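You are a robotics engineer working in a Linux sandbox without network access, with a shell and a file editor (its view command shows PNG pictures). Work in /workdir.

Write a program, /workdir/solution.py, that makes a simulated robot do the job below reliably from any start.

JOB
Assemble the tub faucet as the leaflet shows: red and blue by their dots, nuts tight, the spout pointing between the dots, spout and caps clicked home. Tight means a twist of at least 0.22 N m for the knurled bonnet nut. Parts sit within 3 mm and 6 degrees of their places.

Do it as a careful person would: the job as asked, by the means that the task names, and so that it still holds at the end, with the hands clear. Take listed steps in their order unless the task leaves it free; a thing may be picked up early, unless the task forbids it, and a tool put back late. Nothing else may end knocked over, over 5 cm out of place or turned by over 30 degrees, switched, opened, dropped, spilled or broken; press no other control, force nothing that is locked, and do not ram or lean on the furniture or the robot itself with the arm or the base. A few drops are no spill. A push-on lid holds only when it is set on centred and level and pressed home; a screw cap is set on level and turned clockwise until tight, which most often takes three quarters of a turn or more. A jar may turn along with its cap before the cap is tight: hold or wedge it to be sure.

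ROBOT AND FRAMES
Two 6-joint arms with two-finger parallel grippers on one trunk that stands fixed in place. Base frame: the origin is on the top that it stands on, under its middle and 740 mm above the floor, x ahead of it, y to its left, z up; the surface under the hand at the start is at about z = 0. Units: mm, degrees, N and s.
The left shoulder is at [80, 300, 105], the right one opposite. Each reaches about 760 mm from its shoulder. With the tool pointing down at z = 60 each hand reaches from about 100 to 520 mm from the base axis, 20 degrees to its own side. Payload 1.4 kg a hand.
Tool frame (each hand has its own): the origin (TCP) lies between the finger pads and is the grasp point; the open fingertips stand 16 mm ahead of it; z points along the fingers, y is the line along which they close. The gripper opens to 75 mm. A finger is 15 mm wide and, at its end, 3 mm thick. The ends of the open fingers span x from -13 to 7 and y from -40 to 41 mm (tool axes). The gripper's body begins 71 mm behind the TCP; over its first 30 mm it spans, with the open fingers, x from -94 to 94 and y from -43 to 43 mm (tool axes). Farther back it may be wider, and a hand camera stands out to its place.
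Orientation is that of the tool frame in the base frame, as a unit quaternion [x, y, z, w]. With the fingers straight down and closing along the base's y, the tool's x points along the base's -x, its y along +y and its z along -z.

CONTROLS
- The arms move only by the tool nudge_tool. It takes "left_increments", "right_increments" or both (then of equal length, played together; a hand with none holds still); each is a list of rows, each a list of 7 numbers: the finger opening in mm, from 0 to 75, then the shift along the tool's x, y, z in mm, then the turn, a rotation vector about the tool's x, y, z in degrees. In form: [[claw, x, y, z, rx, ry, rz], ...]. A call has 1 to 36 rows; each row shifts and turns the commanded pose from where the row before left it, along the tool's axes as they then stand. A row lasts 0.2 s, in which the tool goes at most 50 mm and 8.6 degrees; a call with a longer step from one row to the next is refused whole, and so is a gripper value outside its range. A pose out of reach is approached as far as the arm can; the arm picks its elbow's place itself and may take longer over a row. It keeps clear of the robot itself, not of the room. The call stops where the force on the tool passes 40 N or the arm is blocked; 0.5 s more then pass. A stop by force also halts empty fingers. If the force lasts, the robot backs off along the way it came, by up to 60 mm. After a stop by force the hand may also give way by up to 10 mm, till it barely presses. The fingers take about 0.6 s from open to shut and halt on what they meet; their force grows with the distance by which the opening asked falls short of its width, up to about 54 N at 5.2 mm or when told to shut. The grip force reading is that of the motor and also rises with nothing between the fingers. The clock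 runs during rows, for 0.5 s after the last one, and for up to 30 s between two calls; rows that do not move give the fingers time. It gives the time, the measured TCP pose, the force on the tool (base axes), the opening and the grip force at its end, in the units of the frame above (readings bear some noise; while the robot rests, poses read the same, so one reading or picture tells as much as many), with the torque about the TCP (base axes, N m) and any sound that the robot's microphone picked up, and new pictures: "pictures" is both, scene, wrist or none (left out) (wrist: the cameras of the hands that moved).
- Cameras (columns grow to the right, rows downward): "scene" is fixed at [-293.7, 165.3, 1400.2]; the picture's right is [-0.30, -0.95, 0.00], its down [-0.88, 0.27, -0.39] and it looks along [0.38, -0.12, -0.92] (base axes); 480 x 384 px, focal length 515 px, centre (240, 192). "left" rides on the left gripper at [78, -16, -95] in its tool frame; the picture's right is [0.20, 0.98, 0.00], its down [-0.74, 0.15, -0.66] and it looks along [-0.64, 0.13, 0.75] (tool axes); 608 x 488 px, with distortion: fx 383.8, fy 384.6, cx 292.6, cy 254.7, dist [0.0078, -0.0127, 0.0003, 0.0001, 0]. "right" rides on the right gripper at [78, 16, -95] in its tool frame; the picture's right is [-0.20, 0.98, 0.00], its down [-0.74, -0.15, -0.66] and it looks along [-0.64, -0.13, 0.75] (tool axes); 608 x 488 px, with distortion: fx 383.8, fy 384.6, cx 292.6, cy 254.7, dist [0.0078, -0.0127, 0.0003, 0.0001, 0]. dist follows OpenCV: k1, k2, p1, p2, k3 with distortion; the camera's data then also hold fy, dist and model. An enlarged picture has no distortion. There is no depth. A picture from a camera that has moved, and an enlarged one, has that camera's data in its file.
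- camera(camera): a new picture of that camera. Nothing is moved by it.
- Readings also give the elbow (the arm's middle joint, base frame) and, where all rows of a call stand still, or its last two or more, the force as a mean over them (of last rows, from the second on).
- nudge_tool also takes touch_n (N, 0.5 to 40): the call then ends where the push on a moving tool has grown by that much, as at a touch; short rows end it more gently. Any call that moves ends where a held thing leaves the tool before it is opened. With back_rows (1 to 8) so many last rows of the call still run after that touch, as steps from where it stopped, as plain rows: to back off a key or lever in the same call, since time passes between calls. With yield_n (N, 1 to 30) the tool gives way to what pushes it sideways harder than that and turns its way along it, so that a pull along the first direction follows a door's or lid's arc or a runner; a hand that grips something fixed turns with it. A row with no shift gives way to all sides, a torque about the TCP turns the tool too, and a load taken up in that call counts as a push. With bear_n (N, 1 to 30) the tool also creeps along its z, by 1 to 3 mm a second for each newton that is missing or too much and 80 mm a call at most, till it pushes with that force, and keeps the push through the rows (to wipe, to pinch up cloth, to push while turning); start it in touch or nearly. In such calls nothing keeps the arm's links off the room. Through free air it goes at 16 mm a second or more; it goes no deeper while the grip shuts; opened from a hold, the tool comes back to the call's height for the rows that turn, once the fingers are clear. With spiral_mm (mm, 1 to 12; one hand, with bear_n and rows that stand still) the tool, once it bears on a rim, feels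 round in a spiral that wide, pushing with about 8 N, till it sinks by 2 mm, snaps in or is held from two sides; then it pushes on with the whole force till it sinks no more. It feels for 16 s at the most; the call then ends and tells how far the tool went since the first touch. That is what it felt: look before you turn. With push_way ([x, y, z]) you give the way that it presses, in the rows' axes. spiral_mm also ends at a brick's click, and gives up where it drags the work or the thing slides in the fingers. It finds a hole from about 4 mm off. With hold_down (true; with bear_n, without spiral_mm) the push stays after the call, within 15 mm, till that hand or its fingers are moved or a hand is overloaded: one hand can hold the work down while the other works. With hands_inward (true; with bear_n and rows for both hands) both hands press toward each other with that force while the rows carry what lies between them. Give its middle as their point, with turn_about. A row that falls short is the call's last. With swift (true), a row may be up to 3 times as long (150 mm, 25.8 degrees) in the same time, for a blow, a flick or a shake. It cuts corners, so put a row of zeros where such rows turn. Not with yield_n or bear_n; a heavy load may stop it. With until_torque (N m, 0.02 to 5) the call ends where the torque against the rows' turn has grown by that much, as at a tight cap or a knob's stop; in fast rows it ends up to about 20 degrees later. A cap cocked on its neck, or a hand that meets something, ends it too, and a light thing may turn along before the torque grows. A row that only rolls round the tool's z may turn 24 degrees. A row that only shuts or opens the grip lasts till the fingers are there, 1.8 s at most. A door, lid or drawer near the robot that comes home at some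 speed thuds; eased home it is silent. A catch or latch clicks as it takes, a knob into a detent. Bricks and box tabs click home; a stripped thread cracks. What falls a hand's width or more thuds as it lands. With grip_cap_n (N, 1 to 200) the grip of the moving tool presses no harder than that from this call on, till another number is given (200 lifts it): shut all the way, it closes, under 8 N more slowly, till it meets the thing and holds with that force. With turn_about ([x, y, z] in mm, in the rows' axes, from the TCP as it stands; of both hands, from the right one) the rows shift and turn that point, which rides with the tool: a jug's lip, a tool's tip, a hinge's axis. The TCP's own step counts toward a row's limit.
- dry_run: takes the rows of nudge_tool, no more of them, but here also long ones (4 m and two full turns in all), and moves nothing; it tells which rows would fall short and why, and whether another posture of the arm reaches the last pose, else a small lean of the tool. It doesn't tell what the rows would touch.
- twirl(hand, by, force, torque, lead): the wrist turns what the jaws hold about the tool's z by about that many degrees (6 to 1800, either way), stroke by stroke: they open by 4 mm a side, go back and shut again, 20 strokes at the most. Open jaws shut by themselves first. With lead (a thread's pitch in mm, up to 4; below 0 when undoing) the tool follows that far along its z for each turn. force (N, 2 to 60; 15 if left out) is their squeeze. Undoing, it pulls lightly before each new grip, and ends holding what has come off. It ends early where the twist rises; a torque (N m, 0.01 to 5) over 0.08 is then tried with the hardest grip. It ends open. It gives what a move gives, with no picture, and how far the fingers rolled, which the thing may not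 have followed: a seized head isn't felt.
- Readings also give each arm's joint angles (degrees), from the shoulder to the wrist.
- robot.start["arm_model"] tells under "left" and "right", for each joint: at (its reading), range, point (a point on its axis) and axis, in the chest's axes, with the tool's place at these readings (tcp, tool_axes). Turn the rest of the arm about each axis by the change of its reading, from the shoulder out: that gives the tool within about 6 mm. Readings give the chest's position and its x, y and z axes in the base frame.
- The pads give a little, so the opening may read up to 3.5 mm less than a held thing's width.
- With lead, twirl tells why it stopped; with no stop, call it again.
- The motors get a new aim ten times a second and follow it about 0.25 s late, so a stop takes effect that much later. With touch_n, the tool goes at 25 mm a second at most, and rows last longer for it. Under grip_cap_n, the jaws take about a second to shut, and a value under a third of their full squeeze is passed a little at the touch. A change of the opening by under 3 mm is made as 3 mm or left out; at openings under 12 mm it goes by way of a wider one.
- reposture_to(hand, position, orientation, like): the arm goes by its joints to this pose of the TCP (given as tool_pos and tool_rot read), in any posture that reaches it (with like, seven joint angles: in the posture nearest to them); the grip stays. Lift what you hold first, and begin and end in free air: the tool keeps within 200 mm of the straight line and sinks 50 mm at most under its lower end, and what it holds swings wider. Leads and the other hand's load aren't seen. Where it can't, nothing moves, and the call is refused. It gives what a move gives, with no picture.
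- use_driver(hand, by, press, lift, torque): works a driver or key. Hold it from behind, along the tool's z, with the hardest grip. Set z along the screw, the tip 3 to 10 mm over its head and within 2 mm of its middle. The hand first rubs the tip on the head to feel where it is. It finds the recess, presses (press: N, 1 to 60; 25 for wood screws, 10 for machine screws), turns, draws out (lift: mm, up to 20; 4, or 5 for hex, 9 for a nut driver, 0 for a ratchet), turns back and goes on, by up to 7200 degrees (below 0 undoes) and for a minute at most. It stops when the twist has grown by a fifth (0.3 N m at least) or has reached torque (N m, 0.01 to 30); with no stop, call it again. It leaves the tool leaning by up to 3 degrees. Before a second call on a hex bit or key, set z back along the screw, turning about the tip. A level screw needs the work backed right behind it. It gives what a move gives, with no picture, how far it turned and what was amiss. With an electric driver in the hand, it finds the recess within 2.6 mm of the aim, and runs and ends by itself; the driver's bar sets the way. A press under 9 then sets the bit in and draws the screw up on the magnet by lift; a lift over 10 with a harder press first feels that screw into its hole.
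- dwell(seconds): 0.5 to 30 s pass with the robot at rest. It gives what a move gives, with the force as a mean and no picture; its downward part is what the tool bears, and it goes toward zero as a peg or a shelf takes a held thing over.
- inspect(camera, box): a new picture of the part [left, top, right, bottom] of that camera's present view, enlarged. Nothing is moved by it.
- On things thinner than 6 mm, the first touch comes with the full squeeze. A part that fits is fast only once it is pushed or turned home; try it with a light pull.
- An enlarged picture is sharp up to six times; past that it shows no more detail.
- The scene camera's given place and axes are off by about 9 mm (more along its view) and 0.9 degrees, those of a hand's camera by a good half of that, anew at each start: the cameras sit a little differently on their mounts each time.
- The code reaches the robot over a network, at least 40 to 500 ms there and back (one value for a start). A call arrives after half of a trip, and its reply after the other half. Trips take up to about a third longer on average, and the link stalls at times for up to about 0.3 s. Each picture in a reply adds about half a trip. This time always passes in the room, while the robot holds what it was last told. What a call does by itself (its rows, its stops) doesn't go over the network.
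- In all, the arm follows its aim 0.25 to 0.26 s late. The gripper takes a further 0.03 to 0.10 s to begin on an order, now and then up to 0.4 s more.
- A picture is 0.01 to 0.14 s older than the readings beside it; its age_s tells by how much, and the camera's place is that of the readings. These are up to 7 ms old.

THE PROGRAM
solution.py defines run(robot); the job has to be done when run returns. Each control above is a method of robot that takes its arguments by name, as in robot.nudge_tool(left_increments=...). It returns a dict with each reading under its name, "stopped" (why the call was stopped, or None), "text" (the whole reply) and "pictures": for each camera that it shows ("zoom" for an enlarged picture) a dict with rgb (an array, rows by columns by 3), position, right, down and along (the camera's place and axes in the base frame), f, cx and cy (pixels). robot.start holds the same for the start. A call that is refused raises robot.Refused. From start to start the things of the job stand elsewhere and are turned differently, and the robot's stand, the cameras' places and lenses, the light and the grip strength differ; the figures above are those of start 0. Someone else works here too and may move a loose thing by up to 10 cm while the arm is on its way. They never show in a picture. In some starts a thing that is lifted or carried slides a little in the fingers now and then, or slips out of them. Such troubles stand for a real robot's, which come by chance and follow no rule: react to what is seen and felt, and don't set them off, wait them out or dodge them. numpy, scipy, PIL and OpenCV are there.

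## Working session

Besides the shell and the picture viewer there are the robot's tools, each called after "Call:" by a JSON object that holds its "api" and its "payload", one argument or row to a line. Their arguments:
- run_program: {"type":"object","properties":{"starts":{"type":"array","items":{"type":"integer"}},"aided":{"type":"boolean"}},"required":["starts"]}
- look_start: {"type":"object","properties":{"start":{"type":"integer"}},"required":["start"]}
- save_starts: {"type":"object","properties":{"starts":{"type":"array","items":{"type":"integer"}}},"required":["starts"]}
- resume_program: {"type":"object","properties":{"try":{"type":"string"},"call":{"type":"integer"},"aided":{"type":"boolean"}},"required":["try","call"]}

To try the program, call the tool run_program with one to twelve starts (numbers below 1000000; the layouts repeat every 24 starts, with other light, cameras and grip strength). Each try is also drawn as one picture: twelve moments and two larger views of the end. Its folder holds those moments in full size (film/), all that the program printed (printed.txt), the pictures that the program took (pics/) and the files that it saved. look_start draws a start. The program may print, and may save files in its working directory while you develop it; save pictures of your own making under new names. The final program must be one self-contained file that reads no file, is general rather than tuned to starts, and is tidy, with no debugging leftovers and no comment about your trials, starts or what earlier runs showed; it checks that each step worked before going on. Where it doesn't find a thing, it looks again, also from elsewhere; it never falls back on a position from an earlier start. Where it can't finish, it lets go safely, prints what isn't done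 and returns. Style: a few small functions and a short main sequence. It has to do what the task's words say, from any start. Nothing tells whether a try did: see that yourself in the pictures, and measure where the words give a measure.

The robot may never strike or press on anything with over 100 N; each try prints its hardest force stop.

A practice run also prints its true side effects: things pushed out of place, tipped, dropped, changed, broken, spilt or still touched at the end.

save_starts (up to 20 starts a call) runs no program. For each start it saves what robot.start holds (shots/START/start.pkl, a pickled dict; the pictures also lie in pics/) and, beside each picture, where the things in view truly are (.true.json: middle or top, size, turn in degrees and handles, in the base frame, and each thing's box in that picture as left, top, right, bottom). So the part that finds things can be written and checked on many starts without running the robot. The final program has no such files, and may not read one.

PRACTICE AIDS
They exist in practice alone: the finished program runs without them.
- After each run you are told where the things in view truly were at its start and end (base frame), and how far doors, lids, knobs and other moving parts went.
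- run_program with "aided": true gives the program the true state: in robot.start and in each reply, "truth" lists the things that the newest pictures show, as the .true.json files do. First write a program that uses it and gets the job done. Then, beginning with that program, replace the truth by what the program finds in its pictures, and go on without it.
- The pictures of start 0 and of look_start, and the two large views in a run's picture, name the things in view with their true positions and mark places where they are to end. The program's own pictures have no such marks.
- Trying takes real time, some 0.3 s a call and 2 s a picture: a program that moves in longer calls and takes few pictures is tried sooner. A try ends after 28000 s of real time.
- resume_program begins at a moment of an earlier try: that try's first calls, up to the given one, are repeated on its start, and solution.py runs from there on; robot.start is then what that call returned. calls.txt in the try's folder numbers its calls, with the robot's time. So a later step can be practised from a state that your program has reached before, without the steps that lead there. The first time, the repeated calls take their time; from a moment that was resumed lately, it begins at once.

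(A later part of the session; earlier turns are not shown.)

```bash
cd /workdir && cat src/30_survey.py src/35_find.py src/40_room.py
```

```text
# ---------------------------------------------------------------- survey and self-calibration

SURVEY = np.array([[20, -5, 80, 83, 0, 30], [48, -38, 102, 81, 7, 84], [14, -39, 113, 77, -38, 89],
                   [-4, -6, 97, 83, -47, 96], [0, 7, 70, 82, -37, 90], [-64, -37, 106, 81, -47, 103],
                   [25, -30, 105, 70, 10, -20], [46, -5, 105, 73, 67, -89], [17, -25, 96, 81, 43, -106],
                   [11, -20, 118, 80, 51, -103], [-22, -14, 95, 81, 44, -112]], float)


def keypoints(view):
    sift = cv2.SIFT_create(900, contrastThreshold=0.012, enable_precise_upscale=True)
    points, marks = sift.detectAndCompute(cv2.cvtColor(view.rgb, cv2.COLOR_RGB2GRAY), hand_mask(view, 25).astype(np.uint8))
    if len(points) < 2:
        return np.zeros((2, 3)), np.zeros((2, 128), np.float32)
    return view.rays([p.pt for p in points]) @ view.pose[:3, :3], np.sqrt(marks / marks.sum(1, keepdims=True))


def crossings(poses, first, second, rays_a, rays_b):
    """Where matched rays come closest, by what angle (degrees) they miss, and how unsure that place is."""
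    a, b = np.einsum("nij,nj->ni", poses[first, :3, :3], rays_a), np.einsum("nij,nj->ni", poses[second, :3, :3], rays_b)
    eye, line = poses[first, :3, 3], poses[second, :3, 3] - poses[first, :3, 3]
    across = np.cross(a, b)
    sine = np.maximum(norm(across, axis=1), 1e-3)
    far_a, far_b = [(np.cross(line, ray) * across).sum(1) / sine ** 2 for ray in (b, a)]
    points = eye + (a * far_a[:, None] + line + b * far_b[:, None]) / 2
    far = np.hypot(far_a, far_b) + 1e-6
    miss = np.degrees((line * across).sum(1) / sine / far)
    return points, np.where(np.minimum(far_a, far_b) > 60, miss, 20.0), np.radians(far / sine)


class Calibration:
    """Finds the arms' joint offsets, footings and camera mounts from spots seen in two pictures."""

    SPREAD = np.array([0.35, 0.6, 2.7, 1.5, 2.0, 6, 5, 7, 0.35, 0.3, 0.3, 0.7, 0.7, 0.7, 0.17, 0.17, 0.13])

    def __init__(self, arms):
        self.arms, self.views, self.marks, self.matches = arms, [], [], []
        self.guess = np.zeros(2 * len(self.SPREAD))

    def add(self, view):
        """Matches a view with the earlier ones. A match: both views' numbers, both rays, a weight, a known height."""
        rays, marks = keypoints(view)
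        for k, (old_rays, old_marks) in enumerate(self.marks):
            apart = np.sqrt(np.maximum(2 - 2 * marks @ old_marks.T, 0))
            best, two = apart.argmin(1), np.partition(apart, 1, axis=1)
            keep = np.flatnonzero((two[:, 0] < 0.72 * two[:, 1]) & (apart.argmin(0)[best] == np.arange(len(best))))
            keep = keep[np.argsort(two[keep, 0])[:50]] if len(keep) >= 6 else []
            self.matches += [(len(self.views), k, rays[n], old_rays[best[n]], min(1.0, np.sqrt(20 / len(keep))), np.nan) for n in keep]
        self.views.append(view)
        self.marks.append((rays, marks))

    def anchor(self, shape, pose, height):
        """Adds a part that stands on the table as a spot of known height."""
        rays = {}
        for k, view in enumerate(self.views):
            seen, agreement = fit(shape, pose, [view], (4, 4, 0, 0, 0, 0), (3, 2, 1, 1), view.pose)
            if rating(agreement) > 0.4:
                rays[k] = unit(apply(inv(view.pose) @ seen, (0, 0, height)))
        self.matches += [(i, j, rays[i], rays[j], 1.0, height) for i, j in itertools.combinations(rays, 2)]

    def cameras(self, guess):
        poses = np.zeros((len(self.views), 4, 4))
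        for arm, values in zip(self.arms, np.split(guess, 2) * self.SPREAD):
            arm.adjust(values)
            mine = [k for k, view in enumerate(self.views) if view.arm is arm]
            poses[mine] = arm.pose_at(np.array([self.views[k].bent for k in mine])) @ arm.mount
        return poses

    def solve(self, scales):
        """Refines the guess, taking misses of up to about these angles as good; returns the good spots."""
        *rays, weights, known = [np.array(column) for column in zip(*self.matches)]

        def misfit(guess, levels):
            points, miss, unsure = crossings(self.cameras(guess), *rays)
            return np.r_[miss, np.nan_to_num((points[:, 2] - levels) / unsure)]

        for scale in scales:
            points, miss, unsure = crossings(self.cameras(self.guess), *rays)
            good, levels = (abs(miss) < 2 * scale) & (unsure < 25), known.copy()
            for height in (0.0, BOARD, DECK) if scale < 0.2 else ():
                levels[good & np.isnan(known) & (abs(points[:, 2] - height) < 3)] = height
            now = misfit(self.guess, levels)
            slopes = np.array([misfit(self.guess + 1e-4 * step, levels) - now for step in np.eye(len(self.guess))]) / 1e-4
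            start = self.guess.copy()
            for _ in range(6):
                trust = (np.tile(weights, 2) / (2 * scale) / (1 + ((now + (self.guess - start) @ slopes) / scale) ** 2 / 4)) ** 2
                self.guess = start - np.linalg.solve(slopes * trust @ slopes.T + np.eye(len(start)), slopes * trust @ now + start)
        points, miss, unsure = crossings(self.cameras(self.guess), *rays)
        for view in self.views:
            view.place()
        return points[(abs(miss) < 2 * scale) & (unsure < 25)]

    def begin(self, views):
        for view in views:
            self.add(view)
        return self.solve((3.0, 2.0, 1.0, 0.5, 0.25, 0.15, 0.1, 0.08))


def move_both(arms, postures, **options):
    rows = max(arm.count(arm.aim, posture) for arm, posture in zip(arms, postures))
    return play({arm: list(np.linspace(arm.aim, posture, rows + 1)[1:]) + [posture] * 2
                 for arm, posture in zip(arms, postures)}, **options)


def survey(arms):
    """Raises both hands and looks over the whole table from above."""
    move_both(arms, [arm.q + [0, -15, 0, -4, 0, 0] for arm in arms])
    for arm in arms:
        arm.resync(arm.aim)
        arm.opening = 0.0
    views = []
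    for posture in SURVEY:
        reply = move_both(arms, [posture * MIRROR[arm.hand] for arm in arms], pictures="wrist")
        views += [arm.view(reply["pictures"][arm.hand]) for arm in arms]
    return views
# ---------------------------------------------------------------- finding the things

CELL = 3.0
TABLE = np.stack(np.meshgrid(np.arange(-30, 900, CELL), np.arange(-810, 810, CELL), indexing="ij"), -1)
HUES = ("green", "red", "blue", "warm", "grey", "dark")
CHROME = ("grey", "dark", "warm")
# For each round part: its radius, its height, the height at which it is looked for, and its hues.
KINDS = {"cartridge": (11, 81, 18, ()), "nut": (20, 22, 18, ("warm",)), "cover": (26, 41, 39, CHROME),
         "knob": (22.5, 36, 18, ("grey",)), "cap": (9, 14, 9, ()), "flange": (27, 11, 9, CHROME),
         "button": (8.5, 17, 9, ("dark",))}


class Thing:
    """A thing of the job; its pose is that of the middle of its underside."""

    def __init__(self, kind, colour=None):
        self.kind, self.colour, self.shape = kind, colour, SHAPES[kind]
        self.name = f"{colour} {kind}" if colour else kind
        self.pose, self.fitted = None, False
        if kind in KINDS:
            self.radius, self.height, self.level, hues_of_kind = KINDS[kind]
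            self.hues = hues_of_kind or (colour,)


def tints(rgb):
    """Redness, blueness and brightness, as logarithms."""
    logs = np.log(np.asarray(rgb, np.float32) + 6)
    return logs - logs[..., 1:2] * np.float32([1, 0, 1])


def table_tint(views):
    """The commonest colour at the table's height."""
    spots = np.insert(TABLE[40:200:6, 100:440:6], 2, 0.0, -1)
    seen = np.vstack([tints(view.sample(pixels)[view.shows(pixels)]) for view in views for pixels in [view.project(spots)]])
    tint = np.median(seen, 0)
    for reach in (0.3, 0.15, 0.08):
        tint = np.median(seen[norm((seen - tint)[:, ::2], axis=1) < reach], 0)
    return tint


def hues(view):
    """For each pixel, the number of its hue, counted from 1; 0 where the hand is."""
    red, bright, blue = np.moveaxis(tints(cv2.GaussianBlur(view.rgb, (0, 0), 0.7)) - view.arm.tint, -1, 0)
    tests = [~view.room, (red > 0.75) & (blue > -0.25), (blue > 0.55) & (red < 0.15), (blue < -0.22) | (red - blue > 0.22),
             (red + blue > 0.16) & (bright < -0.45), red + blue > 0.16]
    return np.select(tests, [0, 2, 3, 4, 6, 5], 1).astype(np.uint8)


def hue_shares(views, height):
    """For each cell of a level plane, the share of the views that see each hue there."""
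    votes = np.zeros((len(HUES) + 1,) + TABLE.shape[:2], np.float32)
    for view in views:
        cells = np.array([[0, CELL, TABLE[0, 0, 0]], [CELL, 0, TABLE[0, 0, 1]], [0, 0, height], [0, 0, 1]])
        warp = view.lens @ (inv(view.pose) @ cells)[:3]
        seen = cv2.warpPerspective(view.hues, warp, TABLE.shape[1::-1], flags=cv2.INTER_NEAREST | cv2.WARP_INVERSE_MAP)
        depth = warp[2, 0] * np.arange(TABLE.shape[1]) + warp[2, 1] * np.arange(TABLE.shape[0])[:, None] + warp[2, 2]
        weight = (depth > 50) * (300 / np.maximum(depth, 200)) ** 2
        for hue in range(1, len(votes)):
            votes[hue] += weight * (seen == hue)
    return dict(zip(HUES, votes[1:] / (votes.sum(0) + 0.05)))


def nearest_views(views, place, count=7):
    showing = [view for view in views if view.shows(view.project(place))]
    return sorted(showing, key=lambda view: norm(view.eye - place))[:count]


def hue_match(thing, pose, views):
    """The share of the part's surface that has the right hue in the views."""
    shape, right, seen = thing.shape[::3], 0, 3
    if thing.hues == CHROME:
        shape = shape[shape[:, 2] > thing.height - 4]
    allowed = np.tile(np.isin(("hand",) + HUES, thing.hues), (len(shape), 1))
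    if thing.kind == "cartridge":
        allowed[shape[:, 2] > 26] = np.isin(("hand",) + HUES, "warm")
    for view in views:
        pixels = view.project(apply(pose, shape[:, :3]))
        facing = (unit(apply(inv(pose), view.eye) - shape[:, :3]) * shape[:, 9:12]).sum(1) > 0.3
        shown = np.flatnonzero(facing & view.shows(pixels))
        column, row = pixels[shown].round().astype(int).T
        right, seen = right + allowed[shown, view.hues[row, column]].sum(), seen + len(shown)
    return right / seen


def peaks(score, count, least):
    spots = np.argwhere((score == ndimage.maximum_filter(score, 9)) & (score > least))
    return sorted(map(tuple, spots), key=lambda spot: -score[spot])[:count]


def contrast(inner, outer, inside, around):
    """How much of one map lies inside a stencil, times how much of another lies around it."""
    means = [cv2.filter2D(share, -1, np.float32(area / area.sum())) for share, area in ((inner, inside), (outer, around))]
    return means[0] * means[1]


def stencil(reach):
    steps = np.arange(-int(reach / CELL), int(reach / CELL) + 1) * CELL
    return np.stack(np.meshgrid(steps, steps, indexing="ij"), -1)


def lying(thing, place, heading):
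    """The pose of a part on its side, with the middle of its thick end at this place."""
    return shift((*place[:2], thing.radius)) @ spin(2, heading) @ spin(1, 90) @ shift((0, 0, -min(thing.height, 25) / 2))


def settle(thing, pose, views, reaches=(6.0, 4.0, 2.5, 1.5, 1.0)):
    """Fits a thing that rests on the table; returns how well it fits, and its pose."""
    place = apply(pose, (0, 0, 10))
    turns = thing.kind not in KINDS or pose[2, 2] < 0.5
    pose, agreement = fit(thing.shape, pose, views, (6, 6, 0.8, 0, 0, 4 * turns), reaches, shift(place))
    return rating(agreement) * (hue_match(thing, pose, views) if thing.kind in KINDS else 1), pose


def sightings(thing, shares, views, allowed):
    """The places where a round part may be, each as (how well it fits, pose)."""
    share = sum(shares[thing.level][hue] for hue in thing.hues)
    far = norm(stencil(thing.radius + 14), axis=-1)
    score = contrast(share, shares[thing.level]["green"] + 0.3 * (1 - share), far < thing.radius - 2, far > thing.radius + 3)
    found = []
    for spot in peaks(score * allowed, 7, 0.2):
        poses, near = [shift((*TABLE[spot], 0))], nearest_views(views, np.r_[TABLE[spot], thing.level])
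        if thing.kind == "cartridge":
            sideways = [lying(thing, TABLE[spot], heading) for heading in range(0, 360, 8)]
            poses.append(max(sideways, key=lambda pose: hue_match(thing, pose, near[:4])))
        found += [settle(thing, pose, near) for pose in poses]
    return found


def find_board(thing, size, shares, views, allowed):
    """The pose of the plate or of the spout's holder: a warm rectangle with the table around it."""
    cells, found = stencil(norm(size) / 2 + 20), []
    for heading in range(0, 180, 5):
        beyond = (abs(cells @ spin(2, heading)[:2, :2]) - np.array(size) / 2).max(-1)
        score = contrast(shares["warm"] * allowed, 1 - 0.7 * shares["warm"] * allowed - 0.3 * shares["grey"], beyond < 0, abs(beyond - 10) < 8)
        found.append((score.max(), heading, TABLE[np.unravel_index(score.argmax(), score.shape)]))
    _, heading, place = max(found, key=lambda entry: entry[0])
    near = nearest_views(views, np.r_[place, 30], 10)
    poses = [shift((*place, 0)) @ spin(2, heading + turn) for turn in range(0, 360, 180 if size[0] > 2 * size[1] else 90)]
    return [settle(thing, pose, near, (12, 9, 6, 4, 2.5, 1.5, 1.0)) for pose in poses]


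def outside(pose, size, margin):
    return (abs((TABLE - pose[:2, 3]) @ pose[:2, :2]) - np.array(size) / 2).max(-1) > margin
# ---------------------------------------------------------------- the room that the arms move in


def block(pose, size, radius=0.0):
    """A box that stands on a pose, with its sides padded by a radius."""
    return inv(pose @ shift((0, 0, size[2] / 2))), np.array(size) / 2, radius


def drum(pose, radius, height):
    return block(pose, (0, 0, height), radius)


def on_arch(bend):
    return shift((0, -68.7, 34.3)) @ spin(0, bend) @ shift((0, 69.2, 0))


def solids(thing):
    pose = thing.pose
    if thing.kind == "plate":
        valves = [drum(pose @ shift((*at, 0)), 15.6, RIM) for at in VALVES.values()]
        return valves + [block(pose, (360, 110, DECK)), drum(pose @ shift((*POST, 0)), 10, POST_TOP)]
    if thing.kind == "holder":
        return [block(pose, (190, 175, BOARD)), block(pose @ shift((0, -70, 0)), (56, 34, 87))]
    if thing.kind == "spout":
        ribbon = [block(pose @ on_arch(bend) @ shift((0, 0, -16)), (38, 19 - bend / 19, 32)) for bend in range(15, 150, 24)]
        return ribbon + [drum(pose, 20, 37), drum(pose @ shift((*PIN, 105)), 3, 16)]
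    if thing.kind == "cartridge":
        return [drum(pose, 11, 25), drum(pose, 4, 81)]
    return [drum(pose, thing.radius, thing.height)]


FOOTINGS = [drum(np.eye(4), 50, 900)] + [part for base in BASE.values() for part in
                                         (drum(shift(base), 45, 150), block(shift(base), (74, 204, 10)))]
# Balls round the arm: the link that carries each, its place there and its radius.
LIMBS = ((2, (0, 0, -130), 42), (2, (0, 0, 0), 50), (3, (0, 0, -190), 45), (3, (0, 0, -125), 42), (3, (0, 0, -60), 42),
         (3, (0, 0, 0), 48), (4, (0, 0, 0), 40), (4, (-60, 0, 0), 40))
HOUSING = np.array([(-44, 0, -95, 32), (-44, 0, -130, 32), (0, 0, -120, 16), (40, 0, -120, 16), (85, 0, -103, 30)], float)


def hand_balls(opening):
    """Points on the fingers and balls round the gripper and its camera, as rows of a place and a radius."""
    points = [(x, y, -64, 4) for x in np.linspace(-90, 3, 5) for y in np.linspace(-40, 40, 5)]
    for z, rear in ((16, -3), (8, -8), (-2, -14), (-14, -25), (-28, -40), (-40, -66), (-52, -94)):
        across = np.linspace(rear, 7, int((7 - rear) / 22) + 2)
        points += [(x, side * (opening / 2 + y), z, 0) for x in across for side in (-1, 1) for y in (0, 9.5 - 0.41 * z)]
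    return np.vstack([points, HOUSING])


def distance(solid, points):
    frame, half, radius = solid
    x, y, z = np.moveaxis(abs(apply(frame, points)) - half, -1, 0)
    flat = np.hypot(np.maximum(x, 0), np.maximum(y, 0)) + np.minimum(np.maximum(x, y), 0) - radius
    return np.hypot(np.maximum(flat, 0), np.maximum(z, 0)) + np.minimum(np.maximum(flat, z), 0)


def arm_balls(arm, q, balls):
    """Where the balls of the hand, then those of the arm, are in these postures; their radii; the upper arm."""
    frames = [arm.footing @ frame for frame in chain(arm.hand, q + arm.offsets + FLEX * gravity_torque(arm.hand, q))]
    limbs = [apply(frames[link], [place]) for link, place, _ in LIMBS]
    radii = np.r_[balls[:, 3], [radius for _, _, radius in LIMBS]]
    return np.concatenate([apply(frames[6], balls[:, :3])] + limbs, -2), radii, drum(frames[2] @ shift((0, 0, -264)), 42, 264)


def clearance(arm, q, balls, blocks, most=30.0):
    """How far the arm keeps off the table, the blocks and itself in each of these postures."""
    points, radii, upper_arm = arm_balls(arm, q, balls)
    gaps = np.minimum(points[..., 2], most + radii)
    gaps[:, :len(balls)] = np.minimum(gaps[:, :len(balls)], distance(upper_arm, points[:, :len(balls)]))
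    low, high = points.min(0) - radii[:, None] - most, points.max(0) + radii[:, None] + most
    for solid in blocks:
        near = distance(solid, (low + high) / 2) < norm(high - low, axis=1) / 2
        if near.any():
            gaps[:, near] = np.minimum(gaps[:, near], distance(solid, points[:, near]))
    return (gaps - radii).min(1)


def arm_blocks(arm):
    points, radii, _ = arm_balls(arm, arm.q, np.array([(-35, 0, -30, 55), (-44, 0, -85, 70), (70, 0, -108, 45)], float))
    return [drum(shift(point - radius * UP), radius + 10, 2 * radius) for point, radius in zip(points, radii)]


def stopovers(arm, ends):
    """Postures that may serve on a way between two others: above and behind both ends, and at random between them."""
    poses = arm.pose_at(ends)
    nodes = [arm.joints_for(lifted) for rise in (30, 60, 100) for lifted in
             (shift(rise * UP) @ poses, poses @ shift(-rise * UP), shift(rise * UP) @ poses @ spin(1, -rise / 4))]
    nodes += [ends + np.array(way) * rise for rise in (8, 18, 32) for way in ((0, -1, 0, 0, 0, 0), (0, -1, 0.7, 0, 0, 0))]
    dice = np.random.default_rng(int(abs(ends).sum() * 1000))
    between = ends[0] + dice.uniform(-0.2, 1.2, (150, 1)) * (ends[1] - ends[0]) + [0, -16, -3, -4, 0, 0]
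    nodes = np.vstack(nodes + [between + dice.normal(size=(150, 6)) * [14, 12, 14, 14, 10, 25]])
    return nodes[slack(nodes) > 0]


def shortest(nodes, passable):
    """The shortest chain of passable legs from the first node to the second, or None."""
    lengths, checked = norm((nodes[:, None] - nodes) * [1, 1, 1, 0.5, 0.4, 0.2], axis=2) + 12, set()
    for _ in range(300):
        far, before = dijkstra(lengths, indices=0, return_predecessors=True)
        if np.isinf(far[1]):
            return None
        legs = [(before[1], 1)]
        while legs[0][0]:
            legs.insert(0, (before[legs[0][0]], legs[0][0]))
        for leg in legs:
            if leg not in checked and not passable(*nodes[list(leg)]):
                lengths[leg] = lengths[leg[::-1]] = 0
                break
            checked.add(leg)
        else:
            return [nodes[end] for _, end in legs]


def route(arm, goal, balls, blocks):
    """Postures by way of which the arm gets to a goal; it keeps the further off things the further it is from both ends."""
    ends = np.array([arm.q, goal])
    room, places = clearance(arm, ends, balls, blocks) - 2.5, forward(arm.hand, ends)[:, :3, 3]

    def free(q):
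        away = norm(forward(arm.hand, q)[:, None, :3, 3] - places, axis=2)
        return clearance(arm, q, balls, blocks) > np.minimum((room + growth * np.maximum(away - grace, 0)).min(1), margin)

    def passable(start, end):
        return free(np.linspace(start, end, 3 * arm.count(start, end) + 4)).all()

    for margin, growth, grace in ((24, 0.25, 0), (20, 0.25, 55), (10, 0.1, 90)):
        if passable(*ends):
            return [goal]
        nodes = stopovers(arm, ends)
        way = shortest(np.vstack([ends, nodes[free(nodes)][:60]]), passable)
        if way:
            return way
    raise Trouble(f"the {arm.hand} arm finds no free way")
```

```bash
cd /workdir && cat src/45_plan.py src/50_moves.py src/60_hands.py dev.py exp_a.py
```

```text
# ---------------------------------------------------------------- choosing arm and grip

# For each loose part: its width in the fingers, the height at which it is held, and how far that lies from their tips.
HOLDS = {"cartridge": (8, 44, 6), "nut": (40, 13, 8), "cover": (48, 22, 8), "knob": (44, 19, 11), "cap": (18, 6.5, 4),
         "flange": (54, 6, 4), "button": (17, 8, 5), "spout": (40, 22, 10)}
LEANS = np.array([0, 8, 16, 24, 32, 42, 54, 66, -10, -20, -32, -45, -58.0])
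HEADINGS = spin(2, np.arange(0, 360, 12.0))
SPOTS = np.array(list(itertools.product(range(170, 480, 20), range(-260, 261, 20), [0.0])))


def gap_for(thing):
    return min(75.0, HOLDS[thing.kind][0] + 24.0)


def grips(thing):
    """The ways to hold a part as tool poses in its frame, and their costs; within a row only the heading differs."""
    width, height, tips = HOLDS[thing.kind]
    leaning, costs = spin(1, 180 - LEANS) @ shift((-2, 0, tips - 16)), (LEANS / 20) ** 2
    if thing.kind == "spout":
        places = [shift(height * UP) @ heading for heading in HEADINGS]
        places += [shift(on_arch(bend)[:3, 3]) @ spin(2, side) for bend in (25, 55, 90, 120) for side in (90, 270)]
        poses = (np.array(places)[:, None] @ leaning).reshape(-1, 4, 4)
        costs = (costs / 2 + np.array([abs(place[1, 3]) / 5 + 2 * abs(place[0, 0]) for place in places])[:, None]).ravel()
        balls = hand_balls(width + 8)
        gaps = [distance(solid, apply(thing.pose @ poses, balls[:, :3])) - balls[:, 3] for solid in solids(thing)]
        free = np.min(gaps, (0, 2)) > 2.5
        return poses[free, None], costs[free]
    lowest = 2 + tips * np.cos(np.radians(LEANS)) + 5 * np.sin(np.radians(abs(LEANS)))
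    heights = np.maximum(height + (thing.kind == "cartridge") * 28 * (abs(LEANS) > 40), lowest)
    return HEADINGS @ (shift(heights[:, None] * UP) @ leaning)[:, None], costs * (1 + 3 * (lowest > height + 1.5))


def effort(arm, poses, rise, opening, blocks):
    """What it costs the arm to come straight down to each pose from this far above; infinite where it can't."""
    q = arm.joints_for(shift(np.array([0, 8, (8 + rise) / 2, rise])[:, None] * UP)[:, None] @ poses.reshape(-1, 4, 4))
    room, costs = slack(q).min(0), np.full(q.shape[1], np.inf)
    can = room > 0.5
    if can.any():
        gaps = clearance(arm, q[:, can].reshape(-1, 6), hand_balls(opening), blocks, 14.0).reshape(4, -1)
        gap = np.minimum(gaps[0] + 8, gaps[1:].min(0))
        strain = np.maximum(45 - q[0, can, 2], 0) / 8 + np.maximum(q[0, can, 2] - 135, 0) / 5 + (q[0, can, 5] / 110) ** 2
        costs[can] = np.maximum(10 - gap, 0) ** 2 / 3 + np.maximum(8 - room[can], 0) ** 2 / 8 + strain
        costs[np.flatnonzero(can)[(gaps[0] < 0.3) | (gap < 1.5)]] = np.inf
    return costs.reshape(poses.shape[:-2])


def rise_over(thing):
    """How far the hand rises from its hold until the fingers are above the part."""
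    return {"cartridge": 60.0, "spout": 70.0}.get(thing.kind, 50.0)


def free_spots(blocks, count=6):
    """Bare places on the table that lie well for both arms."""
    gap = np.min([distance(solid, SPOTS + z * UP) for solid in blocks for z in (5, 60)], 0)
    far = np.max([norm(SPOTS - base, axis=1) for base in BASE.values()], 0)
    chosen = []
    for k in np.argsort(np.maximum(far - 420, 0) + 3 * np.maximum(85 - gap, 0)):
        if gap[k] > 45 and all(norm(SPOTS[k] - spot) > 50 for spot in chosen) and len(chosen) < count:
            chosen.append(SPOTS[k])
    return shift(np.reshape(chosen, (-1, 3)))


def plan(arms, thing, goal, rise, blocks):
    """Which arm takes a part and how, and whether it must set it down on the way; blocks leave the part itself out."""
    poses, costs = grips(thing)

    def efforts(pose, lift, around):
        return np.array([effort(arm, pose @ poses, lift, gap_for(thing), around) for arm in arms])

    taking = efforts(thing.pose, rise_over(thing), blocks + solids(thing))
    first, last = taking.min(2) + costs, efforts(goal, rise, blocks).min(2)
    options = [(first + last, 0.0, None)]
    if (first + last).min() > 12 and thing.kind != "spout":
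        for spot in free_spots(blocks + solids(thing)):
            there = efforts(spot, rise_over(thing), blocks).min(2)
            options.append((first + there, (there + costs + last).min() + 7, spot))
    total, extra, spot = min(options, key=lambda option: option[0].min() + option[1])
    if np.isinf(total.min() + extra):
        raise Trouble(f"neither arm can bring the {thing.name} to its place")
    hand, row = np.unravel_index(total.argmin(), total.shape)
    return arms[hand], poses[row, taking[hand, row].argmin()], spot, total.min() + extra
# ---------------------------------------------------------------- moving soft joints with friction

FRICTION = np.array([0.52, 0.47, 0.42, 1.0, 1.2, 0.92])  # degrees by which a moving joint trails its aim
LOADED = np.array([0.0, 0.135, 0.13, 0.55, 0.3, 0.0])  # and more for each N m that it bears
SAG = np.array([0.0, 0.022, 0.045, -0.08, 0.0, 0.0])  # degrees by which it hangs below its aim for each N m
STIFFNESS = np.radians([80, 80, 80, 10, 10, 10])  # N m for each degree
SUBSETS = np.array(list(itertools.product((0, 1), repeat=6)))


def drag(arm, q, way):
    """By how much the aim must lead the joints if they are to move this way."""
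    load = gravity_torque(arm.hand, q)
    return way * (FRICTION + LOADED * abs(load)) - SAG * load


def follow(arm, path):
    steps = np.diff(np.vstack([arm.q, path]), axis=0)
    way = np.clip(steps / 0.02, -1, 1) * (abs(path - arm.q).max(0) > 0.1)
    aims = path + drag(arm, path, way)
    play({arm: arm.through(aims) + [aims[-1]]})


def ease(arm, aim, rows=3):
    rows = max(rows, arm.count(arm.aim, aim))
    play({arm: list(np.linspace(arm.aim, aim, rows + 1)[1:]) + [aim]})


def glide(arm, pose, pace=6.0):
    """Moves the TCP along a straight line, by about so many millimetres in a row and slower at the end."""
    start = arm.tcp()
    step = step_between(start, pose)
    shares = np.linspace(0, 1, int(max(norm(step[:3]), 3 * norm(step[3:])) / pace) + 4)[1:]
    path = arm.joints_for(np.array([start @ twist(step * share) for share in 1 - (1 - shares) ** 1.4]))
    if slack(path).min() < -22:
        raise Trouble(f"a place is out of the {arm.hand} arm's reach")
    follow(arm, path)


def creep(arm, pose, point, height=1.0):
    """Takes one small step that brings a point of the tool to where this pose puts it; False if none would help.

    Each joint that moves adds an error of its own, so the fewest and finest joints that will do are chosen."""
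    now = arm.tcp()
    weights = np.array([2.0, 2.0, 1 / height, 60, 60, 30])
    miss = np.r_[apply(pose, point) - apply(now, point), Rotation.from_matrix(pose[:3, :3] @ now[:3, :3].T).as_rotvec()] * weights
    slopes = np.radians(jacobian(arm.hand, arm.q, apply(now, point))) * weights[:, None]
    steps = np.linalg.pinv(slopes * SUBSETS[:, None], 1e-6) @ miss * SUBSETS
    lead, wanted = arm.aim - arm.q, drag(arm, arm.q, np.sign(steps))
    ready = lead * np.sign(steps) > 0.7 * abs(wanted)
    errors = SUBSETS * (np.where(ready, 0.11, 0.17) + 0.1 * abs(steps)) * norm(slopes, axis=0)
    best = (norm(miss - steps @ slopes.T, axis=1) ** 2 + norm(errors, axis=1) ** 2 + 0.3 * SUBSETS.sum(1)).argmin()
    if best:
        ease(arm, np.where(SUBSETS[best], arm.q + steps[best] + np.where(ready[best], lead, 0.88 * wanted[best]), arm.aim))
    return best > 0


def trim(arm, pose, point, height=1.0):
    for _ in range(6):
        if not creep(arm, pose, point, height):
            break


def press(arm, pose, point, force):
    """Bears straight down with a point of the tool, so that it pushes with this force once it is at the pose."""
    q = arm.joints_for(pose)
    torque = -force / 1000 * jacobian(arm.hand, q, apply(pose, point))[2]
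    ease(arm, q + torque / STIFFNESS + drag(arm, q, np.clip((q - arm.q) / 0.2, -1, 1)), 6)


def grip(arm, opening, **options):
    arm.opening = opening
    play({arm: [arm.aim] * 3}, **options)


def travel(arm, goal, blocks):
    """Takes the hand and its load through free air to a posture."""
    balls = hand_balls(max(arm.opening, arm.width))
    if arm.held:
        points = apply(arm.held.hold, arm.held.shape[::len(arm.held.shape) // 60, :3])
        balls = np.vstack([balls, np.insert(points, 3, 0.0, 1)])
    path = [arm.q]
    for end in route(arm, goal, balls, blocks + arm_blocks(arm.other)):
        shares = np.linspace(0, np.pi, int(1.7 * arm.count(path[-1], end)) + 4)[1:, None]
        path += list(path[-1] + (end - path[-1]) * (1 - np.cos(shares)) / 2)
    follow(arm, np.array(path[1:]))
    if abs(arm.q - goal).max() > 2.0:
        arm.resync(goal)
# ---------------------------------------------------------------- taking and placing

PARKED = np.array([-32.0, -32, 92, 75, 0, 0])


class Bench:
    """What is known of the table, and the two arms that work on it."""

    def __init__(self, robot):
        self.arms = [Arm(robot, hand) for hand in BASE]
        self.arms[0].other, self.arms[1].other = self.arms[::-1]
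        self.calibration = Calibration(self.arms)
        self.things = [Thing(kind, colour) for kind in ("cartridge", "nut", "cover", "knob", "cap") for colour in VALVES]
        self.things += [Thing(kind) for kind in ("flange", "spout", "button", "holder", "plate")]
        self.plate, self.fixed = self.things[-1], list(FOOTINGS)

    def thing(self, kind, colour=None):
        return next(thing for thing in self.things if (thing.kind, thing.colour) == (kind, colour))

    def blocks(self, without=None):
        return self.fixed + [solid for thing in self.things if thing is not without and thing.pose is not None
                             for solid in solids(thing)]


def park(bench, arm):
    posture = PARKED * MIRROR[arm.hand]
    if abs(arm.q - posture).max() > 4:
        travel(arm, posture, bench.blocks())


def go(bench, arm, pose):
    park(bench, arm.other)
    travel(arm, arm.joints_for(pose), bench.blocks())


def look(arm):
    view = arm.view(arm.robot.camera(camera=arm.hand)["pictures"][arm.hand])
    view.hues = hues(view)
    return view


def study_plate(bench, arm, count=5):
    """Looks at the plate from close by, in postures that differ as much as they can."""
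    places = shift(apply(bench.plate.pose, [(x, 0, z) for x in (-115, 0, 115) for z in (115, 150)]))
    poses = (places[:, None, None] @ HEADINGS[::2, None] @ spin(1, [190, 175, 160, 140])).reshape(-1, 4, 4)
    poses = poses[effort(arm, poses, 10, 60, bench.blocks()) < 2.5]
    postures, chosen = arm.joints_for(poses) * [1, 1, 1, 1, 1, 0.4], [0]
    while len(poses) and len(chosen) <= count:
        chosen.append(norm(postures[:, None] - postures[chosen], axis=2).min(1).argmax())
    for k in sorted(set(chosen[1:]), key=lambda k: postures[k, 5]):
        go(bench, arm, poses[k])
        bench.calibration.add(look(arm))


def hold_point(thing):
    return apply(thing.hold, (0, 0, HOLDS[thing.kind][1]))


def see_hold(arm, view):
    """Measures how the part lies in the fingers."""
    thing, room = arm.held, view.room
    view.room = hand_mask(view, 3, loaded=False)
    pose, agreement = fit(thing.shape, view.tcp @ thing.hold, [view], (2.5, 1.5, 2.5, 1, 3, 1), (4, 2.5, 1.5, 1, 0.7), view.tcp)
    view.room, thing.hold = room, inv(view.tcp) @ pose
    return rating(agreement)


def take(bench, arm, thing, way):
    """Picks a part up with this grip."""
    above = shift(rise_over(thing) * UP)
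    arm.opening = gap_for(thing)
    go(bench, arm, above @ thing.pose @ way)
    _, thing.pose = settle(thing, thing.pose, [look(arm)])
    pose, tips = thing.pose @ way, (2, 0, 10)
    glide(arm, shift(2 * UP) @ pose)
    trim(arm, pose, tips, 0.6)
    grip(arm, 0.0)
    thing.hold, thing.pose, arm.held = inv(arm.tcp()) @ thing.pose, None, thing
    glide(arm, above @ arm.tcp(), 8)
    see_hold(arm, look(arm))


def carry_over(bench, arm, goal, rise):
    """Holds the part this far above a goal; returns the part's pose at the goal, with the heading that suits the arm."""
    thing = arm.held
    seats = goal @ (HEADINGS[:1] if thing.kind == "spout" else HEADINGS)
    costs = effort(arm, seats @ inv(thing.hold), rise, gap_for(thing), bench.blocks())
    seat = seats[costs.argmin()]
    go(bench, arm, shift(rise * UP) @ seat @ inv(thing.hold))
    return seat


def let_go(arm, pose):
    thing = arm.held
    ease(arm, arm.q + drag(arm, arm.q, 0))
    grip(arm, gap_for(thing))
    thing.pose, arm.held = pose, None
    glide(arm, shift(25 * UP) @ arm.tcp())


def fetch(bench, thing, goal, rise):
    """Gets a part into the hand that can bring it to its goal; returns that arm."""
    for _ in range(3):
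        arm, way, spot, _ = plan(bench.arms, thing, goal, rise, bench.blocks(thing))
        take(bench, arm, thing, way)
        if spot is None:
            return arm
        seat = carry_over(bench, arm, spot, rise_over(thing))
        glide(arm, shift(-UP) @ seat @ inv(thing.hold))
        let_go(arm, seat)
import pickle,time,os,traceback
np.set_printoptions(precision=1,suppress=True,linewidth=200)
def log(*a): print(*a,file=open('log.txt','a'))
class Spy:
    def __init__(s,r): s.r=r;s.start=r.start;s.Refused=r.Refused;s.n=0;s.truth={};s.now=[];s.see(r.start)
    def see(s,o):
        if o.get('truth'): s.now=o['truth']
        for t in o.get('truth') or []: s.truth[(t['name'],tuple(t['centre']))]=t
    def __getattr__(s,k):
        def f(**kw):
            o=getattr(s.r,k)(**kw);s.n+=1;s.see(o)
            odd=[l for l in o['text'].split('\n') if not l.startswith(('left_','right_','time','chest','taken','left joints','right joints'))]
            if odd: log('   !',s.n,k,odd)
            return o
        return f
KIND={'valve cartridge':'cartridge','valve cover':'cover','crystal knob':'knob','spout flange':'flange','knurled bonnet nut':'nut','index cap':'cap','diverter button':'button','arched spout':'spout','spout holder':'holder','faucet deck plate':'plate'}
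def state(a,tag,want=None):
    r=a.reply;T=a.tcp();P=T@a.held.hold if a.held else T
    log(f'  [{a.robot.n}] {tag}',P[:3,3],'' if want is None else f'miss {P[:3,3]-want[:3,3]}','lead',a.aim-a.q,'F',r[a.hand+'_wrist_force'],r[a.hand+'_wrist_torque'][2],'w',a.width)
def near_truth(rb,kind,p):
    c=[t for t in rb.now if KIND.get(t['name'])==kind]
    if not c: return None
    t=min(c,key=lambda t:norm(np.array(t['centre'])-p));return t['centre'],t['foot_top_z'],t['tilt'],t['yaw']
def save(b,tag):
    rb=b.arms[0].robot
    pickle.dump((rb.n,b.calibration.guess,[(a.aim,a.opening,a.tint) for a in b.arms],[(t.pose,t.fitted) for t in b.things],b.fixed),open(f'{tag}.pkl','wb'));log('SAVED',tag,rb.n,'t',b.arms[0].reply['time'],'cpu',round(time.process_time()))
def truth_things(b,views):
    rb=b.arms[0].robot
    for t in rb.truth.values():
        k=KIND.get(t['name']);T=shift(np.array(t['centre'])*[1,1,0])@spin(2,t['yaw'])
        if k:
            c=[th for th in b.things if th.kind==k and th.pose is None]
            if not c: continue
            th=max(c,key=lambda th:hue_match(th,T,nearest_views(views,T[:3,3]))) if k in('cap','cartridge') else c[0];th.pose=T@shift(SEAT) if k=='spout' else T
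        elif t['name']=='leaflet': b.fixed.append(block(T@shift((0,-96,0))@spin(0,-20)@shift((0,30,0)),(420,60,280)))
def run(robot):
    rb=Spy(robot);b=Bench(rb);arms=b.arms
    views=survey(arms);b.calibration.begin(views)
    for a in arms: a.tint=table_tint([v for v in views if v.arm is a]);a.opening=60.
    for v in views: v.hues=hues(v)
    truth_things(b,views);plate=b.plate
    move_both(arms,[PARKED*MIRROR[a.hand] for a in arms])
    for a in arms: study_plate(b,a)
    g=b.calibration.guess.copy();b.calibration.solve((0.4,0.2,0.12,0.08));log('cal change',(b.calibration.guess-g)*np.tile(Calibration.SPREAD,2))
    p,ag=fit(plate.shape,plate.pose,b.calibration.views[22:],(3,3,1,0,0,1));log('plate',step_between(plate.pose,p),rating(ag));plate.pose=p
    save(b,'found')
    def insert(th,goal,entry,target,forces=(8,16,24)):
        rise=entry-goal[2,3]+14;log(th.name);a=fetch(b,th,goal,rise);seat=carry_over(b,a,goal,rise);state(a,f'over {a.hand} lean {np.degrees(np.arccos(-a.tcp()[2,2])):.0f}')
        v=look(a);r=see_hold(a,v);log('  inhand',round(r,2),apply(v.tcp@th.hold,(0,0,0)),near_truth(rb,th.kind,goal[:3,3]))
        sh,pose=target;p,ag=fit(sh,pose,[v],(2,2,1,0,0,0),(4,2.5,1.5,1,0.7),shift(pose[:3,3]));d=p[:3,3]-pose[:3,3];log('  target',round(rating(ag),2),d)
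        seat=shift(d*[1,1,0])@seat;at=lambda z:shift((z-goal[2,3])*UP)@seat;tool=lambda z:at(z)@inv(th.hold);pt=th.hold[:3,3]
        glide(a,tool(entry+4));n=rb.n;trim(a,tool(entry+3),pt,1.5);state(a,f'trim{rb.n-n}',at(entry+3))
        for z in(entry-1,entry-5): creep(a,tool(z),pt);state(a,'creep',at(z))
        glide(a,tool(goal[2,3]),4);state(a,'seat',seat)
        if (a.tcp()@th.hold)[2,3]<entry-3:
          for f in forces:
            T=a.tcp();press(a,shift(-UP)@T,pt,f);state(a,f'press{f}',seat);look(a);log('    truth',near_truth(rb,th.kind,goal[:3,3]))
        z=(a.tcp()@th.hold)[2,3];let_go(a,at(z));look(a);log('  truth after',near_truth(rb,th.kind,goal[:3,3]),goal[:3,3]);return a
    def screw(nut):
        way=HEADINGS@shift((0,0,13))@spin(1,180)@shift((-2,0,-8));base=shift(nut.pose[:3,3]);best=None
        for a in arms:
            ok=np.isfinite(effort(a,base@way,9,56,b.blocks()));log('  feasible',a.hand,ok.astype(int))
            for k in range(len(ok)):
                n=0
                while n<16 and ok[(k-n)%len(ok)]: n+=1
                if best is None or n>best[0]: best=(n,a,k)
        n,a,k=best;a.opening=56.;turn=lambda d,z=0:shift(z*UP)@base@spin(2,-d)@way[k];span=(n-1)*12
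        go(b,a,turn(0,10));glide(a,turn(0));trim(a,turn(0),(2,0,8));total=0
        for s in range(7):
            grip(a,0.,grip_cap_n=15);state(a,'shut')
            for d in np.linspace(0,span,3)[:-1]:
                follow(a,a.joints_for(np.array([turn(x) for x in np.arange(d+6,d+span/2+1,6)])));total+=span/2;state(a,f'turn {total}',turn(d+span/2))
                look(a);log('    truth',near_truth(rb,'nut',base[:3,3]),near_truth(rb,'plate',base[:3,3]))
                tight=(a.aim-a.q)[5]>2.8 or (a.aim-a.q)[5]<-2.8
                if tight: break
            ease(a,a.q+drag(a,a.q,0));grip(a,56.,grip_cap_n=200)
            if tight: break
            follow(a,a.joints_for(np.array([turn(x) for x in np.arange(span-7,-1,-7)]+[turn(0)])));trim(a,turn(0),(2,0,8))
        glide(a,shift(15*UP)@a.tcp());nut.pose[2,3]=58
    P=lambda at,z:plate.pose@shift((*at,z))
    try:
        for col,at in VALVES.items(): insert(b.thing('cartridge',col),P(at,50),RIM,(valve((0,0)),P(at,0)));save(b,col)
        C={col:b.thing('cartridge',col) for col in VALVES}
        for col,at in VALVES.items(): insert(b.thing('nut',col),P(at,62),C[col].pose[2,3]+81,(C[col].shape,C[col].pose),(5,));save(b,'nut'+col);screw(b.thing('nut',col));save(b,'tight'+col)
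        for col,at in VALVES.items(): insert(b.thing('cover',col),P(at,46),C[col].pose[2,3]+81,(C[col].shape,C[col].pose),(8,));save(b,'cover'+col)
        for col,at in VALVES.items(): insert(b.thing('knob',col),P(at,87),C[col].pose[2,3]+81,(C[col].shape,C[col].pose));save(b,'knob'+col)
        for col,at in VALVES.items(): k=b.thing('knob',col);insert(b.thing('cap',col),P(at,121),C[col].pose[2,3]+81,(k.shape,k.pose));save(b,'cap'+col)
        post=lathe([(5, DECK), (10, DECK), (10, POST_TOP - 2.5), (7.5, POST_TOP), (1, POST_TOP)])
        insert(b.thing('flange'),P(POST,46),POST_TOP,(post,P(POST,0)),(5,));save(b,'flange')
        sp=b.thing('spout');insert(sp,P(POST,57),POST_TOP,(post,P(POST,0)));save(b,'spout')
        insert(b.thing('button'),sp.pose@shift((*PIN,110)),sp.pose[2,3]+120.5,(sp.shape,sp.pose));save(b,'button')
        for a in arms: park(b,a)
    except Exception: log(traceback.format_exc())
```

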